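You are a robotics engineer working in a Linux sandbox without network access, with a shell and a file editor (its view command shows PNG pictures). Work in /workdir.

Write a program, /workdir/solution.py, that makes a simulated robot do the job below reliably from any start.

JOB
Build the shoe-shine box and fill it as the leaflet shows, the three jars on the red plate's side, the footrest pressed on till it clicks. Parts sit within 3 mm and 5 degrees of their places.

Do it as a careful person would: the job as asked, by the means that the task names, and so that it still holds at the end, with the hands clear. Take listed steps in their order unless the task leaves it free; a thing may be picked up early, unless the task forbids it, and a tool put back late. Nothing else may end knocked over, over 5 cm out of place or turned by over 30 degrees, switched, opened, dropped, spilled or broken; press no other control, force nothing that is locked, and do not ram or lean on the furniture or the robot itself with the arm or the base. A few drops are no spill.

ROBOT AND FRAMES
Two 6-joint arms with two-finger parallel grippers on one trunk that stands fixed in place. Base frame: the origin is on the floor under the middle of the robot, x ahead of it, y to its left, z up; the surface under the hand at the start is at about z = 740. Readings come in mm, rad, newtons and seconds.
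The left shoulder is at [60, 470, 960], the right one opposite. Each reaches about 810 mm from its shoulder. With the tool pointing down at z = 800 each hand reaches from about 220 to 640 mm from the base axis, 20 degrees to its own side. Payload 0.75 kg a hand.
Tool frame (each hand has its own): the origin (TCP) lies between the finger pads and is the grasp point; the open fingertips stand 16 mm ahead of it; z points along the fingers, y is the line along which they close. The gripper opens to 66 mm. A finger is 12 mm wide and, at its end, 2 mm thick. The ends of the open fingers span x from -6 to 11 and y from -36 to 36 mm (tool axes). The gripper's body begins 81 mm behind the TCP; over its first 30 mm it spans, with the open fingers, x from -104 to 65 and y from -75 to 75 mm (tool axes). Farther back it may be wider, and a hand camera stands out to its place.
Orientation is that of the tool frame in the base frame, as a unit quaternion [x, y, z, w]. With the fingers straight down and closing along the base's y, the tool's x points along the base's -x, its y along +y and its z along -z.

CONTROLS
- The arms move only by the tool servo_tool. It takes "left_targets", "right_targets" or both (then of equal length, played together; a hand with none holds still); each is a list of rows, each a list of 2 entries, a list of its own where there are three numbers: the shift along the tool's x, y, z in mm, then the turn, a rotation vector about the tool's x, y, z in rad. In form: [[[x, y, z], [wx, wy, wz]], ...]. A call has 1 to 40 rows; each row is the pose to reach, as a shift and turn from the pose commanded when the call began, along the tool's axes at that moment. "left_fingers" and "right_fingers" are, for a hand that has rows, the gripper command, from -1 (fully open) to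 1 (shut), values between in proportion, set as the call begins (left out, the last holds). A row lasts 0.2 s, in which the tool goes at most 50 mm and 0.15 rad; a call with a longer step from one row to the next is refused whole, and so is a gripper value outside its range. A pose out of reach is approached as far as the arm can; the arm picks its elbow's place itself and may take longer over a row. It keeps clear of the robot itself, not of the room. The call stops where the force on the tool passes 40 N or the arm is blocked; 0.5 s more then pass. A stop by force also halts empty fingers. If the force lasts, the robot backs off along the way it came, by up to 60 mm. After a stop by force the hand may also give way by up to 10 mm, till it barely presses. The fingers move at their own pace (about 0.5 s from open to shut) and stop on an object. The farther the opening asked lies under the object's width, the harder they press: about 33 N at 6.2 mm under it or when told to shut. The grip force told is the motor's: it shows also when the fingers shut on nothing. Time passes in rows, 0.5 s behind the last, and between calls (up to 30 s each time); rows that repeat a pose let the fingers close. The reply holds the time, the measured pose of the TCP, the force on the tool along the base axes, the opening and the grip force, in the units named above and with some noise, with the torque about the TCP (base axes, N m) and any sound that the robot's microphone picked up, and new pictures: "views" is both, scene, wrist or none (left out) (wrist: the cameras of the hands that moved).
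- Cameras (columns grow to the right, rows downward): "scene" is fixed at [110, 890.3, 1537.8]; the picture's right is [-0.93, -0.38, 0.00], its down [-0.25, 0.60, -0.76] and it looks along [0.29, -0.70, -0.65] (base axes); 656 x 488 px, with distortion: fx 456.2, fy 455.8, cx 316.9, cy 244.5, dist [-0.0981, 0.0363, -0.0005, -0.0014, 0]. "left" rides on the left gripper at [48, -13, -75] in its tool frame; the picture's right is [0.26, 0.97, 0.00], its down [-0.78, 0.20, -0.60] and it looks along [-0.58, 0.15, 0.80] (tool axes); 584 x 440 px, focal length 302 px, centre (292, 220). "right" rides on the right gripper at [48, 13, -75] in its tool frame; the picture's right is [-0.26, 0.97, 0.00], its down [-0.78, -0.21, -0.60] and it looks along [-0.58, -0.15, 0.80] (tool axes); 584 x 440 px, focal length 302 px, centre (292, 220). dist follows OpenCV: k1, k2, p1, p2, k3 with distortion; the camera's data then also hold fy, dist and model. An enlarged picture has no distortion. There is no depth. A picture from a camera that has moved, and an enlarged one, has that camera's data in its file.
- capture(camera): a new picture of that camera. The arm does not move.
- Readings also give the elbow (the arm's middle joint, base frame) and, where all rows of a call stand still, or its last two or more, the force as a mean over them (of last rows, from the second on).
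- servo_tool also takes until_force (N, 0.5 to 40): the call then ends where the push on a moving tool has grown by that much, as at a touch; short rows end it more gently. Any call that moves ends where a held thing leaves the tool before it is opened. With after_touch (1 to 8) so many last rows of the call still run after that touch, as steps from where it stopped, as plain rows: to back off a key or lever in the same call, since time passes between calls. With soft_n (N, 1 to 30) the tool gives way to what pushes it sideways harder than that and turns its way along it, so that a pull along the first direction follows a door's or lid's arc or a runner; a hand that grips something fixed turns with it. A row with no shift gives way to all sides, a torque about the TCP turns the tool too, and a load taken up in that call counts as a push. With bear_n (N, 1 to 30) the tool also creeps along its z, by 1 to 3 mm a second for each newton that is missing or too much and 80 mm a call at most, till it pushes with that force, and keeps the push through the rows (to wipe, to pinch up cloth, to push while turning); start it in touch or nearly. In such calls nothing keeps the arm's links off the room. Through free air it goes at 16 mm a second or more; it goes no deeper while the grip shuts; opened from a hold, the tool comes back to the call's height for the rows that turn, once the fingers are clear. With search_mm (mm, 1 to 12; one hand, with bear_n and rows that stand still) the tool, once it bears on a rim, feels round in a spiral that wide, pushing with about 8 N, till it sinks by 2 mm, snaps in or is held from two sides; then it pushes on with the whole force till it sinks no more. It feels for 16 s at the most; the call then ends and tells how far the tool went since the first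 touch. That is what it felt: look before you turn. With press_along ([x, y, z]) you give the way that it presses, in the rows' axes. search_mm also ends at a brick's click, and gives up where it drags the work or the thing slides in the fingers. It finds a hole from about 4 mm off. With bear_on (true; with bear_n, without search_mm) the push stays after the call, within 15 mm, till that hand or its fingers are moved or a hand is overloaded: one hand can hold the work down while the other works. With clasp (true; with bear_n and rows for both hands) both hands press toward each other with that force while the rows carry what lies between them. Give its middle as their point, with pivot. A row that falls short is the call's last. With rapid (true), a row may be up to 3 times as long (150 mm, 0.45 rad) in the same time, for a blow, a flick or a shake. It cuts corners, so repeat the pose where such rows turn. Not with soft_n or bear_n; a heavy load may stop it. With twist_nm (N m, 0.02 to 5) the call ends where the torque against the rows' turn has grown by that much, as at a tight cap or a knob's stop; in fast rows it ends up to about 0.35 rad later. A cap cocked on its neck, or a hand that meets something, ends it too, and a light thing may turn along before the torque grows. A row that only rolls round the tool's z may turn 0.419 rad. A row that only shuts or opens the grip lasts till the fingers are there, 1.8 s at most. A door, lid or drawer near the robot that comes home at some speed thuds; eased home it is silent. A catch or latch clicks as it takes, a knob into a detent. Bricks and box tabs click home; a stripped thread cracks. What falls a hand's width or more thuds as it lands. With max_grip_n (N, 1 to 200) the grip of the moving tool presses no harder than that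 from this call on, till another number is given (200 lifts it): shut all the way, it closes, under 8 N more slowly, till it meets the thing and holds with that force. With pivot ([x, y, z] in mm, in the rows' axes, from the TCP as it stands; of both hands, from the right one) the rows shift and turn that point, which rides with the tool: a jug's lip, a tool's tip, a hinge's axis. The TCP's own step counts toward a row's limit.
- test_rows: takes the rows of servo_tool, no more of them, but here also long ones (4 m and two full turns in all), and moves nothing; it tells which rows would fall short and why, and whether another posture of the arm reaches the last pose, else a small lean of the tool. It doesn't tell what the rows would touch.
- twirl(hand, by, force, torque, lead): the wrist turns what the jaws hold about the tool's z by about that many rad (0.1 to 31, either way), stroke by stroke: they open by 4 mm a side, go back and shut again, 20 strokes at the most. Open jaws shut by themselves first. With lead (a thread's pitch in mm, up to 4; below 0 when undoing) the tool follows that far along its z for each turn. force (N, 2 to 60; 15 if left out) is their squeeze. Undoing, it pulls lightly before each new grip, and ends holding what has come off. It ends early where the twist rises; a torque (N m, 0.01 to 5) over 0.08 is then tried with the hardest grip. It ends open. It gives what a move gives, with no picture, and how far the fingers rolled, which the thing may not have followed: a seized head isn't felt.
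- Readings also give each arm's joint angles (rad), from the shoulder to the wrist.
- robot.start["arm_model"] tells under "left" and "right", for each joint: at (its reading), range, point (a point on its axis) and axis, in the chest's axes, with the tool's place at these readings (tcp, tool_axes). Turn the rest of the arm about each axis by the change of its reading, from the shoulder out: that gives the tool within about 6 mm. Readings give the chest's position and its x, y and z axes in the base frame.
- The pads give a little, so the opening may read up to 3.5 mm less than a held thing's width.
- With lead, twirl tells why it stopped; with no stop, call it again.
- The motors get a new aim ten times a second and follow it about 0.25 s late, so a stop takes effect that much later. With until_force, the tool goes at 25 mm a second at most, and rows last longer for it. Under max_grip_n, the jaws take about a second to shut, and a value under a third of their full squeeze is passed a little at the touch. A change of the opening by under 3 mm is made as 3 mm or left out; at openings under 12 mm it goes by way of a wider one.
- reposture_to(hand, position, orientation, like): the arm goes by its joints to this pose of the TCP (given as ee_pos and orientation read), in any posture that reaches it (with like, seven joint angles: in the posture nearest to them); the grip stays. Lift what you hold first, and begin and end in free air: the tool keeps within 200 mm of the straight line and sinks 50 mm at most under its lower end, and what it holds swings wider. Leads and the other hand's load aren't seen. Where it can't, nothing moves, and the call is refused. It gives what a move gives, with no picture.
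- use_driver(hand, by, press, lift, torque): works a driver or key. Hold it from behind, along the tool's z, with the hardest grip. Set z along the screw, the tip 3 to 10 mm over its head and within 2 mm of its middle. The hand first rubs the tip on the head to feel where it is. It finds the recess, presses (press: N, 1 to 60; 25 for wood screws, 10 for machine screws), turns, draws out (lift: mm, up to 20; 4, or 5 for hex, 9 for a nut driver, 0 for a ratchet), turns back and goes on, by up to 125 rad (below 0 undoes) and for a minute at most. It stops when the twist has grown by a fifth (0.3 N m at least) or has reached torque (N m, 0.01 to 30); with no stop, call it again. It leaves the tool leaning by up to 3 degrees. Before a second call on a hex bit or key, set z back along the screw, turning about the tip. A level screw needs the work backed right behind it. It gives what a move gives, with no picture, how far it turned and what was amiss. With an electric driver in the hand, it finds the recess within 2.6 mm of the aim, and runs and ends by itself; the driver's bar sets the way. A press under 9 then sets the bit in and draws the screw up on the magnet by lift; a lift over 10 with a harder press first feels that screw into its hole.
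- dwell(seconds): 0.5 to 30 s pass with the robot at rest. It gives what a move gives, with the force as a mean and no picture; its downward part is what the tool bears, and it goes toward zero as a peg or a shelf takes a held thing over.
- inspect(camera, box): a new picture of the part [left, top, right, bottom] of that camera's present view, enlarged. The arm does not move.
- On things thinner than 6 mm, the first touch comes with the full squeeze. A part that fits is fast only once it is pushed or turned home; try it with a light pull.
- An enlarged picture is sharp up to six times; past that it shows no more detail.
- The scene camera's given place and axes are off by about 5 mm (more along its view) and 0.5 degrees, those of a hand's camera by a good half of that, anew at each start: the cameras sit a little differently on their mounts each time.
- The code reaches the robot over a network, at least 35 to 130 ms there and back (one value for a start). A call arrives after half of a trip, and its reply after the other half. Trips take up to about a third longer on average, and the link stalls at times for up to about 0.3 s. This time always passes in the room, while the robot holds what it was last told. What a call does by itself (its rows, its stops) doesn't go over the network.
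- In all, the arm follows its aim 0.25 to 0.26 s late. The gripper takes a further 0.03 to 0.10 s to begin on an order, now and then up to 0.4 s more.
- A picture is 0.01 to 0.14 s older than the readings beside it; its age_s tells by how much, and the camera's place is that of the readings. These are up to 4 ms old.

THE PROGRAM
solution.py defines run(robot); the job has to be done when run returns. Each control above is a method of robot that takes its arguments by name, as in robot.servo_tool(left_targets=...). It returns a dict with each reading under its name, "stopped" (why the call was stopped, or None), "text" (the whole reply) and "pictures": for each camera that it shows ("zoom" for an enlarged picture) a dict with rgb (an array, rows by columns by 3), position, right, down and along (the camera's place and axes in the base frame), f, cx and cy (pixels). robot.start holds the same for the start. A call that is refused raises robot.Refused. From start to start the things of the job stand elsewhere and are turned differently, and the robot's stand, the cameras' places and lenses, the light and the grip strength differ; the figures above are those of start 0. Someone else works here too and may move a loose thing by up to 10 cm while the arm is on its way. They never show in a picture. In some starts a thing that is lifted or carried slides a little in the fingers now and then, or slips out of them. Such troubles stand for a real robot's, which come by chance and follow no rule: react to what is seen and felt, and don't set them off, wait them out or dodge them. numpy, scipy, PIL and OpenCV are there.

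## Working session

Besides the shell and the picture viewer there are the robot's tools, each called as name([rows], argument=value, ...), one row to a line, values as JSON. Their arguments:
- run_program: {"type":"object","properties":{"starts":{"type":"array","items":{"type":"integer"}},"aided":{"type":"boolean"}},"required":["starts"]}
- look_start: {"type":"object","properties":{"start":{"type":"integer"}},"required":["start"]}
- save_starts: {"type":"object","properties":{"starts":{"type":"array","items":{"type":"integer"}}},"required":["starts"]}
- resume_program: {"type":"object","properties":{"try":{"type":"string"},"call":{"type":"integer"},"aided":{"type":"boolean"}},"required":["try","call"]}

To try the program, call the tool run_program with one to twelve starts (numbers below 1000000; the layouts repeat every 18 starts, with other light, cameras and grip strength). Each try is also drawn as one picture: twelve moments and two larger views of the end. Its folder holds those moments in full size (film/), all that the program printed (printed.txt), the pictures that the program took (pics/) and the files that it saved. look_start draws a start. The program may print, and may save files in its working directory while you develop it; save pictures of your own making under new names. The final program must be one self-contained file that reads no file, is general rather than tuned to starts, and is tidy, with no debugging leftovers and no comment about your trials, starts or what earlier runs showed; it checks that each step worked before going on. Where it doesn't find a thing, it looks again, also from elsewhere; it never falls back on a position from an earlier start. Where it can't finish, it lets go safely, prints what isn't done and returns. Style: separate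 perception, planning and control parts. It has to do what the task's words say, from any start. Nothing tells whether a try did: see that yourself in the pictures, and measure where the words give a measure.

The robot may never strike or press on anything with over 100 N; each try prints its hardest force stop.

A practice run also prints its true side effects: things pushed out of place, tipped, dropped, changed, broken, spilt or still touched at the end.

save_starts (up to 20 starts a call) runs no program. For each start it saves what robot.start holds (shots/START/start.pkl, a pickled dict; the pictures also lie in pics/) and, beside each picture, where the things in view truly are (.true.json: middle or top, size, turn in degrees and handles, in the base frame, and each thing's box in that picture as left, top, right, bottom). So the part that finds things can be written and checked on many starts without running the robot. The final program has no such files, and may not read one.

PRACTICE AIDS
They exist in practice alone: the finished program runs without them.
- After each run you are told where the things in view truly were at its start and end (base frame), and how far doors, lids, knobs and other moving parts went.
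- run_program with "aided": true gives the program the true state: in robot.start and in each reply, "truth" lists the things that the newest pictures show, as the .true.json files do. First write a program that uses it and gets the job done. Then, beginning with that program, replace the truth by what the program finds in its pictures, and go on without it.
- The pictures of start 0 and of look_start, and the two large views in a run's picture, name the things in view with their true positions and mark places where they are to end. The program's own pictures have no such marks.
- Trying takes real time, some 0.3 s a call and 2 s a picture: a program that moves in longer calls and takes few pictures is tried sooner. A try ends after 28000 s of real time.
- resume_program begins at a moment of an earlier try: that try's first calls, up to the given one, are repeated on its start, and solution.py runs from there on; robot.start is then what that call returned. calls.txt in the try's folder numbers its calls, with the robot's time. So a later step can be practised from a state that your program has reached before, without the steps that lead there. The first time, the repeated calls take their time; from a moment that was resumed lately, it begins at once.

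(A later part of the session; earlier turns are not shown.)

```bash
cd /workdir && ls && ls src dev runs && cat src/a_geometry.py
```

```text
dev
pics
runs
shots
solution.py
src
start0
dev:
c1.py
c2.py
c3.py
cal6.pkl
e1.py
e2.py
e3.py
e4.py
e5.py
e6.py
fit0.py
g1.pkl
g1.py
g2.py
g3.py
mont.py
v
xbase.py

runs:
002_start1
003_start15
004_start0
005_start12
006_start17
007_start17
008_start17
009_start17
010_start12

src:
a_geometry.py
import itertools

import cv2
import numpy as np
from scipy.spatial import ConvexHull
from scipy.spatial.transform import Rotation

# ======================================================================================
# Geometry
# ======================================================================================

RAD = np.pi / 180
UP = np.array([0.0, 0.0, 1.0])


def vec(*values):
    return np.array(values, float)


def norm(v, axis=None):
    return np.linalg.norm(v, axis=axis)


def unit(v):
    v = np.asarray(v, float)
    return v / (np.linalg.norm(v, axis=-1, keepdims=True) + 1e-12)


def wrap(angle, period=2 * np.pi):
    return (angle + period / 2) % period - period / 2


def rot_x(a):
    c, s = np.cos(a), np.sin(a)
    return np.array([[1, 0, 0], [0, c, -s], [0, s, c]])


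def rot_y(a):
    c, s = np.cos(a), np.sin(a)
    return np.array([[c, 0, s], [0, 1, 0], [-s, 0, c]])


def rot_z(a):
    c, s = np.cos(a), np.sin(a)
    return np.array([[c, -s, 0], [s, c, 0], [0, 0, 1]])


def rot_exp(w):
    return cv2.Rodrigues(np.array(w, float))[0]


def rot_log(R):
    return Rotation.from_matrix(R).as_rotvec()


def pose(R=None, p=(0, 0, 0)):
    T = np.eye(4)
    if R is not None:
        T[:3, :3] = R
    T[:3, 3] = p
    return T


def shift(x=0.0, y=0.0, z=0.0):
    return pose(None, (x, y, z))


def upright(x, y, z, yaw=0.0):
    return pose(rot_z(yaw), (x, y, z))


def inverse(T):
    return pose(T[:3, :3].T, -T[:3, :3].T @ T[:3, 3])


def apply(T, points):
    return np.asarray(points, float) @ T[:3, :3].T + T[:3, 3]


def twist(d):
    """The pose that a shift d[:3] and a rotation vector d[3:] describe."""
    return pose(rot_exp(d[3:]), d[:3])


def untwist(T):
    return np.r_[T[:3, 3], rot_log(T[:3, :3])]


def yaw_of(T):
    return float(np.arctan2(T[1, 0] - T[0, 1], T[0, 0] + T[1, 1]))


def tilt_of(T):
    return float(np.arccos(np.clip(T[2, 2], -1, 1)))


def spread(x, y, z, rx, ry, rz):
    """Standard deviations of a pose, given in mm and degrees."""
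    return vec(x, y, z, rx * RAD, ry * RAD, rz * RAD)


class Frame:
    """A pose that rides on a parent frame, or stands in the base frame."""

    def __init__(self, T=None, parent=None):
        self.T = np.eye(4) if T is None else T.copy()
        self.parent = parent

    def world(self):
        return self.T if self.parent is None else self.parent.world() @ self.T

    def chain(self):
        return [self] + ([] if self.parent is None else self.parent.chain())

    def put(self, T):
        self.T = T.copy() if self.parent is None else inverse(self.parent.world()) @ T

    def attach(self, parent):
        T = self.world()
        self.parent = parent
        self.put(T)


class Shape:
    """The edges of a thing, as points with tangents, and its volume, as convex solids."""

    def __init__(self):
        self.points = np.zeros((0, 3))
        self.tangents = np.zeros((0, 3))
        self.outward = np.zeros((0, 3))
        self.edge = np.zeros(0, int)
        self.tubes = []
        self.solids = []
        self.corners = []

    def _add_edge(self, points, tangents, outward):
        number = self.edge[-1] + 1 if len(self.edge) else 0
        self.points = np.vstack([self.points, points])
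        self.tangents = np.vstack([self.tangents, np.broadcast_to(tangents, points.shape)])
        self.outward = np.vstack([self.outward, np.broadcast_to(outward, points.shape)])
        self.edge = np.r_[self.edge, np.full(len(points), number)]

    def line(self, a, b, outward=(0, 0, 1)):
        a, b = vec(*a), vec(*b)
        length = norm(b - a)
        margin = min(1.0, 0.3 * length)
        along = np.linspace(margin, length - margin, max(2, int(length)))
        self._add_edge(a + along[:, None] * unit(b - a), unit(b - a), unit(outward))
        return self

    def ring(self, z, radius, x=0.0, y=0.0, facing=1.0):
        a = np.linspace(0, 2 * np.pi, max(24, int(6 * radius)), endpoint=False)
        radial = np.c_[np.cos(a), np.sin(a), 0 * a]
        self._add_edge(vec(x, y, z) + radius * radial, np.cross(UP, radial), unit(radial + facing * UP))
        return self

    def solid(self, corners):
        corners = np.array(corners, float)
        planes = ConvexHull(corners).equations
        _, first = np.unique(planes.round(5), axis=0, return_index=True)
        self.solids.append(planes[first])
        self.corners.append(corners)
        return self

    def block(self, box):
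        return self.solid(list(itertools.product(box[0:2], box[2:4], box[4:6])))

    def lathe(self, profile, x=0.0, y=0.0):
        """A round body from (z, radius) pairs."""
        a = np.linspace(0, 2 * np.pi, 16, endpoint=False)
        for (z0, r0), (z1, r1) in zip(profile[:-1], profile[1:]):
            if z1 > z0:
                self.solid([(x + r * np.cos(t), y + r * np.sin(t), z) for z, r in ((z0, r0), (z1, r1)) for t in a])
                self.tubes.append((x, y, z0, r0, z1, r1))
        return self

    def carved(self, add, cut=()):
        """A body of the boxes `add` less the boxes `cut`, each (x0, x1, y0, y1, z0, z1)."""
        boxes = np.array(list(add) + list(cut), float)
        grid = [np.unique(boxes[:, 2 * k:2 * k + 2]) for k in range(3)]
        full = np.zeros([len(g) - 1 for g in grid], bool)
        for n, box in enumerate(boxes):
            full[tuple(slice(*np.searchsorted(grid[k], box[2 * k:2 * k + 2])) for k in range(3))] = n < len(add)
        self._carved_edges(grid, np.pad(full, 1))
        self._carved_solids(grid, full)
        return self

    def _carved_edges(self, grid, full):
        signs = np.array([[-1, -1], [-1, 1], [1, -1], [1, 1]])
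        for k in range(3):
            u, v = [axis for axis in range(3) if axis != k]
            cells = full.transpose(u, v, k)
            for i, j in itertools.product(range(len(grid[u])), range(len(grid[v]))):
                around = [tuple(c) for c in cells[i:i + 2, j:j + 2, 1:-1].reshape(4, -1).T]
                start = 0
                for filled, run in itertools.groupby(around):
                    end = start + len(list(run))
                    if sum(filled) in (1, 3):
                        a, b, outward = np.zeros((3, 3))
                        a[[u, v, k]] = grid[u][i], grid[v][j], grid[k][start]
                        b[[u, v, k]] = grid[u][i], grid[v][j], grid[k][end]
                        outward[[u, v]] = -signs[list(filled)].sum(0)
                        self.line(a, b, outward)
                    start = end

    def _carved_solids(self, grid, full):
        todo = full.copy()
        while todo.any():
            low = np.argwhere(todo)[0]
            span = np.array([low, low + 1])
            for k, (end, step) in itertools.product(range(3), ((1, 1), (0, -1))):
                while 0 <= span[end, k] + step <= full.shape[k]:
                    span[end, k] += step
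                    if not full[tuple(map(slice, *span))].all():
                        span[end, k] -= step
                        break
            todo[tuple(map(slice, *span))] = False
            self.block([grid[k][span[end, k]] for k in range(3) for end in (0, 1)])

    def done(self):
        corners = np.vstack(self.corners)
        self.low, self.high = corners.min(0), corners.max(0)
        self.middle = (self.low + self.high) / 2
        self.radius = norm(self.high - self.low) / 2
        self.planes = np.vstack(self.solids)
        self.first_plane = np.cumsum([0] + [len(s) for s in self.solids[:-1]])
        return self

    def contour(self, eye):
        """Edge points, tangents, outward directions and edge numbers as seen from `eye`."""
        parts = [(self.points, self.tangents, self.outward, self.edge)]
        for n, (x, y, z0, r0, z1, r1) in enumerate(self.tubes):
            slope = (r1 - r0) / (z1 - z0)
            away = np.hypot(eye[0] - x, eye[1] - y)
            reach = r0 + slope * (eye[2] - z0)
            if abs(reach) >= away or z1 - z0 < 3:
                continue
            z = np.linspace(z0 + 0.7, z1 - 0.7, int(z1 - z0))
            for side in (0, 1):
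                a = np.arctan2(eye[1] - y, eye[0] - x) + (2 * side - 1) * np.arccos(reach / away)
                radial = vec(np.cos(a), np.sin(a), 0)
                points = vec(x, y, 0) + np.outer(r0 + slope * (z - z0), radial) + np.outer(z, UP)
                parts.append((points, np.tile(unit(UP + slope * radial), (len(z), 1)),
                              np.tile(radial, (len(z), 1)), np.full(len(z), 1000 + 2 * n + side)))
        return [np.concatenate(column) for column in zip(*parts)]

    def crossing(self, points, eye):
        """How many mm of the way from each point to `eye` lie inside the shape."""
        a = points @ self.planes[:, :3].T + self.planes[:, 3]
        b = self.planes[:, :3] @ eye + self.planes[:, 3]
        slope = np.where(np.abs(a - b) < 1e-9, 1e-9, a - b)
        t = a / slope
        enter = np.maximum.reduceat(np.where(slope > 0, t, 0), self.first_plane, axis=1).clip(0, None)
        leave = np.minimum.reduceat(np.where(slope < 0, t, 1), self.first_plane, axis=1).clip(None, 1)
        return (leave - enter).clip(0, None).max(1) * norm(points - eye, 1)

    def distance(self, points):
        """A lower bound of each point's distance from the shape, below zero inside it."""
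        a = points @ self.planes[:, :3].T + self.planes[:, 3]
        return np.maximum.reduceat(a, self.first_plane, axis=1).min(1)


class Body(Frame):
    def __init__(self, shape, T=None, parent=None):
        super().__init__(T, parent)
        self.shape = shape
```

```bash
cd /workdir && cat dev/xbase.py && cat dev/fit0.py && cat dev/mont.py && cat dev/e6.py
```

```text
import json, time, pickle, os
import numpy as np, cv2
from scipy.spatial.transform import Rotation as Rot

def rv(v): return Rot.from_rotvec(np.asarray(v,float)).as_matrix()
def lg(R): return Rot.from_matrix(R).as_rotvec()
def pose(R=np.eye(3),p=(0,0,0)):
    T=np.eye(4); T[:3,:3]=R; T[:3,3]=p; return T
def inv(T): return pose(T[:3,:3].T,-T[:3,:3].T@T[:3,3])
DOWN=np.diag([-1.,1,-1])
def tool(p,yaw=0,tilt=0,roll=0):
    "yaw: direction the camera looks; tilt: fingers lean outward"
    return pose(rv([0,0,np.radians(yaw)])@rv([0,-np.radians(tilt),0])@DOWN@rv([0,0,np.radians(roll)]),p)

class Log:
    def __init__(s,robot):
        s.r=robot; s.n=0; s.f=open('log.jsonl','w'); s.last=robot.start; s.rec('start',{},robot.start)
    def rec(s,name,kw,r):
        d={k:v for k,v in r.items() if k!='pictures'}
        for c,p in r.get('pictures',{}).items(): cv2.imwrite(f'p{s.n:04d}_{c}.png',p['rgb'][:,:,::-1],[cv2.IMWRITE_PNG_COMPRESSION,1])
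        d['pics']={c:{k:v for k,v in p.items() if k!='rgb'} for c,p in r.get('pictures',{}).items()}
        s.f.write(json.dumps(dict(n=s.n,call=name,kw=kw,r=d),default=lambda o:o.tolist())+'\n'); s.f.flush()
    def __call__(s,name,**kw):
        r=getattr(s.r,name)(**kw); s.n+=1; s.rec(name,kw,r)
        if 'left_ee_pos' in r: s.last=r
        return r

class Arm:
    def __init__(s,log,side):
        s.L=log; s.side=side; s.cmd=s.read()
    def read(s):
        r=s.L.last
        return pose(Rot.from_quat(r[s.side+'_orientation']).as_matrix(),r[s.side+'_ee_pos'])
    def rows(s,T,step=40,turn=0.13,hold=0):
        D=inv(s.cmd)@T; w=lg(D[:3,:3]); d=D[:3,3]
        n=max(1,int(np.ceil(max(np.linalg.norm(d)/step,np.linalg.norm(w)/turn))))
        return [[(d*k/n).tolist(),(w*k/n).tolist()] for k in list(range(1,n+1))+[n]*hold]
    def go(s,T,step=40,turn=0.13,hold=0,fingers=None,**kw):
        if not ok(s.side,T): print('UNREACHABLE',T[:3,3].round(),ik(s.side,T)); return None
        a={s.side+'_targets':s.rows(T,step,turn,hold)}
        if fingers is not None: a[s.side+'_fingers']=fingers
        r=s.L('servo_tool',**a,**kw); s.cmd=T.copy()
        E=inv(T)@s.read()
        print(s.L.n,s.side,'t',r['t'],'stop',r['stopped'],'cmd',T[:3,3].round(1),'err',(s.read()[:3,3]-T[:3,3]).round(1),np.degrees(lg(E[:3,:3])).round(2),'F',r[s.side+'_ft_force'],'gap',r[s.side+'_finger_gap'])
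        return r
    def cap(s): return s.L('capture',camera=s.side)
    def zoom(s,u,v,z):
        w,h=292/z,220/z
        u=min(max(u,w),584-w); v=min(max(v,h),440-h)
        return s.L('inspect',camera=s.side,box=[int(u-w),int(v-h),int(u+w),int(v+h)])
CAMP={'left':np.array([48,-13,-75.]),'right':np.array([48,13,-75.])}
CAMA={'left':np.array([-.577,.154,.802]),'right':np.array([-.577,-.154,.802])}
def look(side,target,dist,yaw,tilt=0,roll=0):
    T=tool((0,0,0),yaw,tilt,roll); R=T[:3,:3]
    T[:3,3]=np.array(target)-R@(CAMP[side]+dist*CAMA[side]); return T

SH={'left':np.array([60,470,960.]),'right':np.array([60,-470,960.])}
SG={'left':-1,'right':1}
UA=np.hypot(60,300); UOFF=np.arctan2(60,300)
def rx(a): c,s=np.cos(a),np.sin(a); return np.array([[1,0,0],[0,c,-s],[0,s,c]])
def ry(a): c,s=np.cos(a),np.sin(a); return np.array([[c,0,s],[0,1,0],[-s,0,c]])
def rz(a): c,s=np.cos(a),np.sin(a); return np.array([[c,-s,0],[s,c,0],[0,0,1]])
TOOL=np.array([[0,0,1],[0,1,0],[-1,0,0.]])
def fk(side,q,full=False):
    g=SG[side]; R0=rz(g*q[0]); R1=R0@ry(q[1]); e=SH[side]+R1@[60,0,300]
    R2=R1@ry(q[2]-np.pi/2); w=e+R2@[300,0,0]; R3=R2@rx(g*q[3]); R4=R3@ry(q[4]); R5=R4@rx(g*q[5])
    T=pose(R5@TOOL,w+R4@[200,0,0])
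    if full: return T,np.array([SH[side],SH[side],e,w,w,w]),np.array([[0,0,g],R0[:,1],R0[:,1],g*R2[:,0],R3[:,1],g*R4[:,0]])
    return T
QLO=np.array([-3.054,-1.815,0.035,-3.054,-1.8326,-3.054]); QHI=np.array([3.054,1.2217,3.1067,3.054,2.199,3.054])
def ik(side,T,flip=1):
    g=SG[side]; w=T[:3,3]-200*T[:3,2]-SH[side]; q0=g*np.arctan2(w[1],w[0]); r=np.hypot(w[0],w[1]); d=np.hypot(r,w[2])
    if d>UA+300-1e-6: return None
    a=np.arccos((UA**2+d*d-300**2)/(2*UA*d)); b=np.arccos((UA**2+300**2-d*d)/(2*UA*300))
    q1=np.arctan2(r,w[2])-a-UOFF; q2=np.pi-b+UOFF
    M=(rz(g*q0)@ry(q1+q2-np.pi/2)).T@T[:3,:3]@TOOL.T
    q4=flip*np.arccos(np.clip(M[0,0],-1,1))
    q3=g*np.arctan2(flip*M[1,0],-flip*M[2,0]); q5=g*np.arctan2(flip*M[0,1],flip*M[0,2])
    return np.array([q0,q1,q2,q3,q4,q5])
def ok(side,T,m=0.08):
    q=ik(side,T)
    return q is not None and q[2]>0.45 and np.all(q>QLO+m) and np.all(q<QHI-m) and q[4]>0.25
# offline fitter used to measure the parts
import json,glob,sys,pickle
exec(open('/workdir/src/a_geometry.py').read())
np.set_printoptions(suppress=True,linewidth=200,precision=3)
def load(run):
    d=glob.glob(f'/workdir/runs/{run:03d}_*')[0]; out={}; last=None
    for l in open(d+'/log.jsonl'):
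        e=json.loads(l); e['dir']=d
        if 'left_ee_pos' in e['r']: last=e['r']
        e['state']=last; out[e['n']]=e
    return out
def campose(p): 
    R=np.array([p['right'],p['down'],p['along']]).T; U,_,V=np.linalg.svd(R); return pose(U@V,p['position'])
class View(Frame):
    def __init__(s,e,cam=None,file=None):
        cam=cam or list(e['r']['pics'])[0]; p=e['r']['pics'][cam]
        super().__init__(campose(p)); s.T0=s.T.copy(); s.f=p['f']; s.c=vec(p['cx'],p['cy']); s.e=e
        s.rgb=cv2.imread(file or f"{e['dir']}/p{e['n']:04d}_{cam}.png")[:,:,::-1].copy()
        s.img=cv2.GaussianBlur(s.rgb.astype(np.float32),(0,0),0.7); s.size=vec(s.rgb.shape[1],s.rgb.shape[0])
    def project(s,P):
        Q=apply(inverse(s.world()),P); return Q[...,:2]/Q[...,2:]*s.f+s.c-PIX
    def ray(s,u): return unit(s.world()[:3,:3]@np.r_[(np.asarray(u)+PIX-s.c)/s.f,1])
    def hit(s,u,z):
        r=s.ray(u); o=s.world()[:3,3]; return o+r*(z-o[2])/r[2]
PIX=0.5
def samples(v,b,occ,spacing=5):
    W=b.world(); C=v.world(); eye=C[:3,3]
    P0,D0,O,E=b.shape.contour(apply(inverse(W),eye))
    P=apply(W,P0); D=D0@W[:3,:3].T
    Q=apply(inverse(C),P); u=v.project(P); du=v.project(P+0.1*D)-u; L=norm(du,1)*10
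    k=(Q[:,2]>10)&(u>4).all(1)&(u<v.size-5).all(1)&(L>0.25*v.f/Q[:,2])
    c=np.floor(np.cumsum(L*k)/spacing); k&=np.r_[True,np.diff(c)>0]
    k=np.flatnonzero(k); Pt=P[k]+0.05*O[k]@W[:3,:3].T; ok=np.ones(len(k),bool)
    for o in occ:
        I=inverse(o.world()); ok&=o.shape.crossing(apply(I,Pt),apply(I,eye))<(0.3 if o is b else 1.5)
    k=k[ok]; t=unit(du[k]); n=np.c_[-t[:,1],t[:,0]]
    Q=Q[k]; G=(np.c_[n,-(n*Q[:,:2]).sum(1)/Q[:,2]]*v.f/Q[:,2:])@C[:3,:3].T
    return dict(P=P[k],P0=P0[k],D0=D0[k],u=u[k],n=n,t=t,G=G,E=E[k])
def peaks(v,S,R,minstr=1.5):
    s=np.arange(-R-1,R+1.01,0.5); acc=0
    for dt in (-1.5,0,1.5):
        U=(S['u'][:,None]+s[None,:,None]*S['n'][:,None]+dt*S['t'][:,None]).astype(np.float32)
        acc=acc+cv2.remap(v.img,U[...,0],U[...,1],cv2.INTER_CUBIC,borderMode=cv2.BORDER_REPLICATE)/3
    g=norm(acc[:,2:]-acc[:,:-2],2); s=s[1:-1]
    a,b,c=g[:,:-2],g[:,1:-1],g[:,2:]; pk=(b>a)&(b>=c)&(b>minstr)
    off=s[1:-1]+0.25*(a-c)/np.minimum(a-2*b+c,-1e-6)
    sc=np.where(pk,np.sqrt(np.minimum(b,15))*np.exp(-0.5*(s[1:-1]/(0.6*R))**2),0); j=sc.argmax(1); i=np.arange(len(j))
    return off[i,j],np.where(sc[i,j]>0,np.minimum(b[i,j],8)/8,0)
def fit(views,bodies,free,occ=None,Rs=(12,8,5,3,3,2),dims=None,build=None,mask=None,verbose=False):
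    "free: {frame: sigma6}; dims: {name:value} free dims; build(dims)->sets body.shape"
    fr=list(free); T0={f:f.T.copy() for f in fr}; names=list(dims or {}); N=6*len(fr)+len(names); d0=dict(dims or {})
    for R in Rs:
        rows=[];res=[];ws=[]
        if names:
            alt=[]
            for nm in names:
                build({**dims,nm:dims[nm]+1e-3}); alt.append({b:b.shape for b in bodies})
            build(dims)
        for v in views:
            for b in bodies:
                S=samples(v,b,occ or bodies)
                if mask: 
                    k=mask(v,S); S={a:x[k] for a,x in S.items()}
                if len(S['u'])==0: continue
                r,w=peaks(v,S,R); J=np.zeros((len(r),N))
                for i,f in enumerate(fr):
                    sg=(f in b.chain())-(f in v.chain())
                    if sg:
                        W=f.world(); J[:,6*i:6*i+3]=sg*S['G']@W[:3,:3]; J[:,6*i+3:6*i+6]=sg*np.cross(S['P']-W[:3,3],S['G'])@W[:3,:3]
                if names:
                    from scipy.spatial import cKDTree
                    eye=apply(inverse(b.world()),v.world()[:3,3])
                    for i,nm in enumerate(names):
                        Pa,Da,_,_=alt[i][b].contour(eye); _,j=cKDTree(np.c_[Pa,5*np.abs(Da)]).query(np.c_[S['P0'],5*np.abs(S['D0'])])
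                        d=Pa[j]-S['P0']; d-=S['D0']*(d*S['D0']).sum(1,keepdims=True); d/=1e-3; d[norm(d,1)>3]=0
                        J[:,6*len(fr)+i]=(S['G']*(d@b.world()[:3,:3].T)).sum(1)
                rows.append(J);res.append(r);ws.append(w)
        J=np.vstack(rows);r=np.concatenate(res);w0=np.concatenate(ws)
        sig=np.r_[np.concatenate([free[f] for f in fr]),np.full(len(names),3.)]+1e-6
        x0=np.r_[np.concatenate([untwist(inverse(T0[f])@f.T) for f in fr]),[dims[n]-d0[n] for n in names]]
        x=np.zeros(N)
        for it in range(8):
            c=max(R*0.7**it,0.7); e=r-J@x; w=w0/(1+(e/c)**2)**2
            H=J.T@(J*w[:,None])+np.diag(1/sig**2); x=np.linalg.solve(H,J.T@(w*r)-x0/sig**2)
        for i,f in enumerate(fr): f.T=f.T@twist(x[6*i:6*i+6])
        if names and R<=5:
            for i,n in enumerate(names): dims[n]+=x[6*len(fr)+i]
            build(dims)
        e=r-J@x; inl=(np.abs(e)<1)&(w0>0)
        if verbose: print(R,len(r),inl.mean().round(2),e[inl].std().round(2))
    sd=np.sqrt(np.diag(np.linalg.inv(H)))
    if names: print({n:(round(float(dims[n]),2),round(float(sd[6*len(fr)+i]),2)) for i,n in enumerate(names)})
    return inl.mean(),e[inl].std(),sd
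def draw(v,bodies,occ=None,k=1,gain=1.3):
    im=(255*(v.rgb/255.)**(1/gain)).astype(np.uint8)[:,:,::-1].copy()
    if k!=1: im=cv2.resize(im,None,fx=k,fy=k,interpolation=cv2.INTER_CUBIC)
    for b in bodies:
        for u in samples(v,b,occ or bodies,4)['u']:
            x,y=((u+0.5)*k-0.5).round().astype(int); im[y:y+1+(k>1),x:x+1+(k>1)]=(0,255,255)
    cv2.putText(im,str(v.e['n']),(3,14),0,0.5,(255,255,255)); return im
def sheet(ims,cols=3,name='a'):
    h=max(i.shape[0] for i in ims); w=max(i.shape[1] for i in ims); W=np.zeros((h*((len(ims)+cols-1)//cols),w*cols,3),np.uint8)
    for k,i in enumerate(ims): W[h*(k//cols):h*(k//cols)+i.shape[0],w*(k%cols):w*(k%cols)+i.shape[1]]=i
    cv2.imwrite(f'/workdir/dev/v/{name}.png',W)
def pnp(v,P,U):
    K=np.array([[v.f,0,v.c[0]-PIX],[0,v.f,v.c[1]-PIX],[0,0,1]]); I=inverse(v.T)
    ok,r,t=cv2.solvePnP(np.array(P,float),np.array(U,float),K,None,rot_log(I[:3,:3]).reshape(3,1).copy(),I[:3,3].reshape(3,1).copy(),True)
    v.T=inverse(pose(rot_exp(r.ravel()),t.ravel()))
def notfinger(v,S):
    U=S['u'].round().astype(int); k=np.ones(len(U),bool)
    if not hasattr(v,'dark'):
        g=cv2.GaussianBlur(v.rgb.astype(np.float32),(0,0),1.5); d=((g.max(2)<50)&(g.max(2)-g.min(2)<11)).astype(np.uint8)
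        d=cv2.morphologyEx(d,cv2.MORPH_OPEN,np.ones((13,13))); v.dark=cv2.dilate(d,np.ones((9,9)))
    return v.dark[U[:,1],U[:,0]]==0
import sys,glob
from PIL import Image, ImageDraw
def mont(files,out='/workdir/dev/v/a.png',cols=3,scale=1.0,gain=1.0):
    ims=[Image.open(f).convert('RGB') for f in files]
    w=max(i.width for i in ims); h=max(i.height for i in ims)
    rows=(len(ims)+cols-1)//cols
    W=Image.new('RGB',(w*cols,h*rows))
    for k,(i,f) in enumerate(zip(ims,files)):
        if gain!=1: i=i.point(lambda v:int(255*(v/255)**(1/gain)))
        d=ImageDraw.Draw(i); n=f.split('/')[-1][:-4]; d.rectangle([0,0,7*len(n),12],fill=(0,0,0)); d.text((2,0),n,fill=(255,255,0))
        W.paste(i,(w*(k%cols),h*(k//cols)))
    if scale!=1: W=W.resize((int(W.width*scale),int(W.height*scale)),Image.LANCZOS)
    W.save(out)
if __name__=='__main__':
    run=glob.glob(f'/workdir/runs/{int(sys.argv[1]):03d}_*')[0]
    fs=[]
    for a in sys.argv[4].split(','):
        if '-' in a:
            x,y=a.split('-'); ns=range(int(x),int(y)+1)
        else: ns=[int(a)]
        for n in ns: fs+=sorted(glob.glob(f'{run}/p{n:04d}_*.png'))
    mont(fs,cols=int(sys.argv[2]),scale=float(sys.argv[3]),out='/workdir/dev/v/'+(sys.argv[5] if len(sys.argv)>5 else 'a')+'.png',gain=float(sys.argv[6]) if len(sys.argv)>6 else 1)
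def run(robot):
    L=Log(robot); l=Arm(L,'left'); r=Arm(L,'right')
    l.go(tool((330,400,1100),0),hold=1)
    r.go(tool((250,-560,1100),0),hold=1)
    L('capture',camera='scene')
    for u,v in [(457,262),(520,220),(505,298),(490,385),(415,345),(437,315),(325,235)]:
        h=41 if u>440 else 65
        L('inspect',camera='scene',box=[int(u-h*1.34),v-h,int(u+h*1.34),v+h])
    # low side views of the footrest and a square look at the leaflet's plan
    for p,yaw,tilt in [((180,-210,830),0,25),((300,-520,830),80,25)]:
        r.go(tool((p[0],p[1],1000),yaw,tilt),hold=1); r.go(tool(p,yaw,tilt),hold=1); r.cap(); r.zoom(292,150,2); r.go(tool((p[0],p[1],1000),yaw,tilt))
    r.go(tool((300,-400,1100),0),hold=1)
    l.go(tool((520,200,900),-25,30),hold=1); l.cap()
    l.go(tool((540,170,880),-25,20),hold=1); l.cap()
    for u,v in [(292,150),(292,220),(292,290)]: l.zoom(u,v,2.5)
```

```bash
cd /workdir && python dev/mont.py 10 3 1 3-10 a 1.3 && python dev/mont.py 10 2 1 13,14,18,19 b 1.4 && python dev/mont.py 10 3 1 23,25-28 c 1.3
```

```text
(no output)
```

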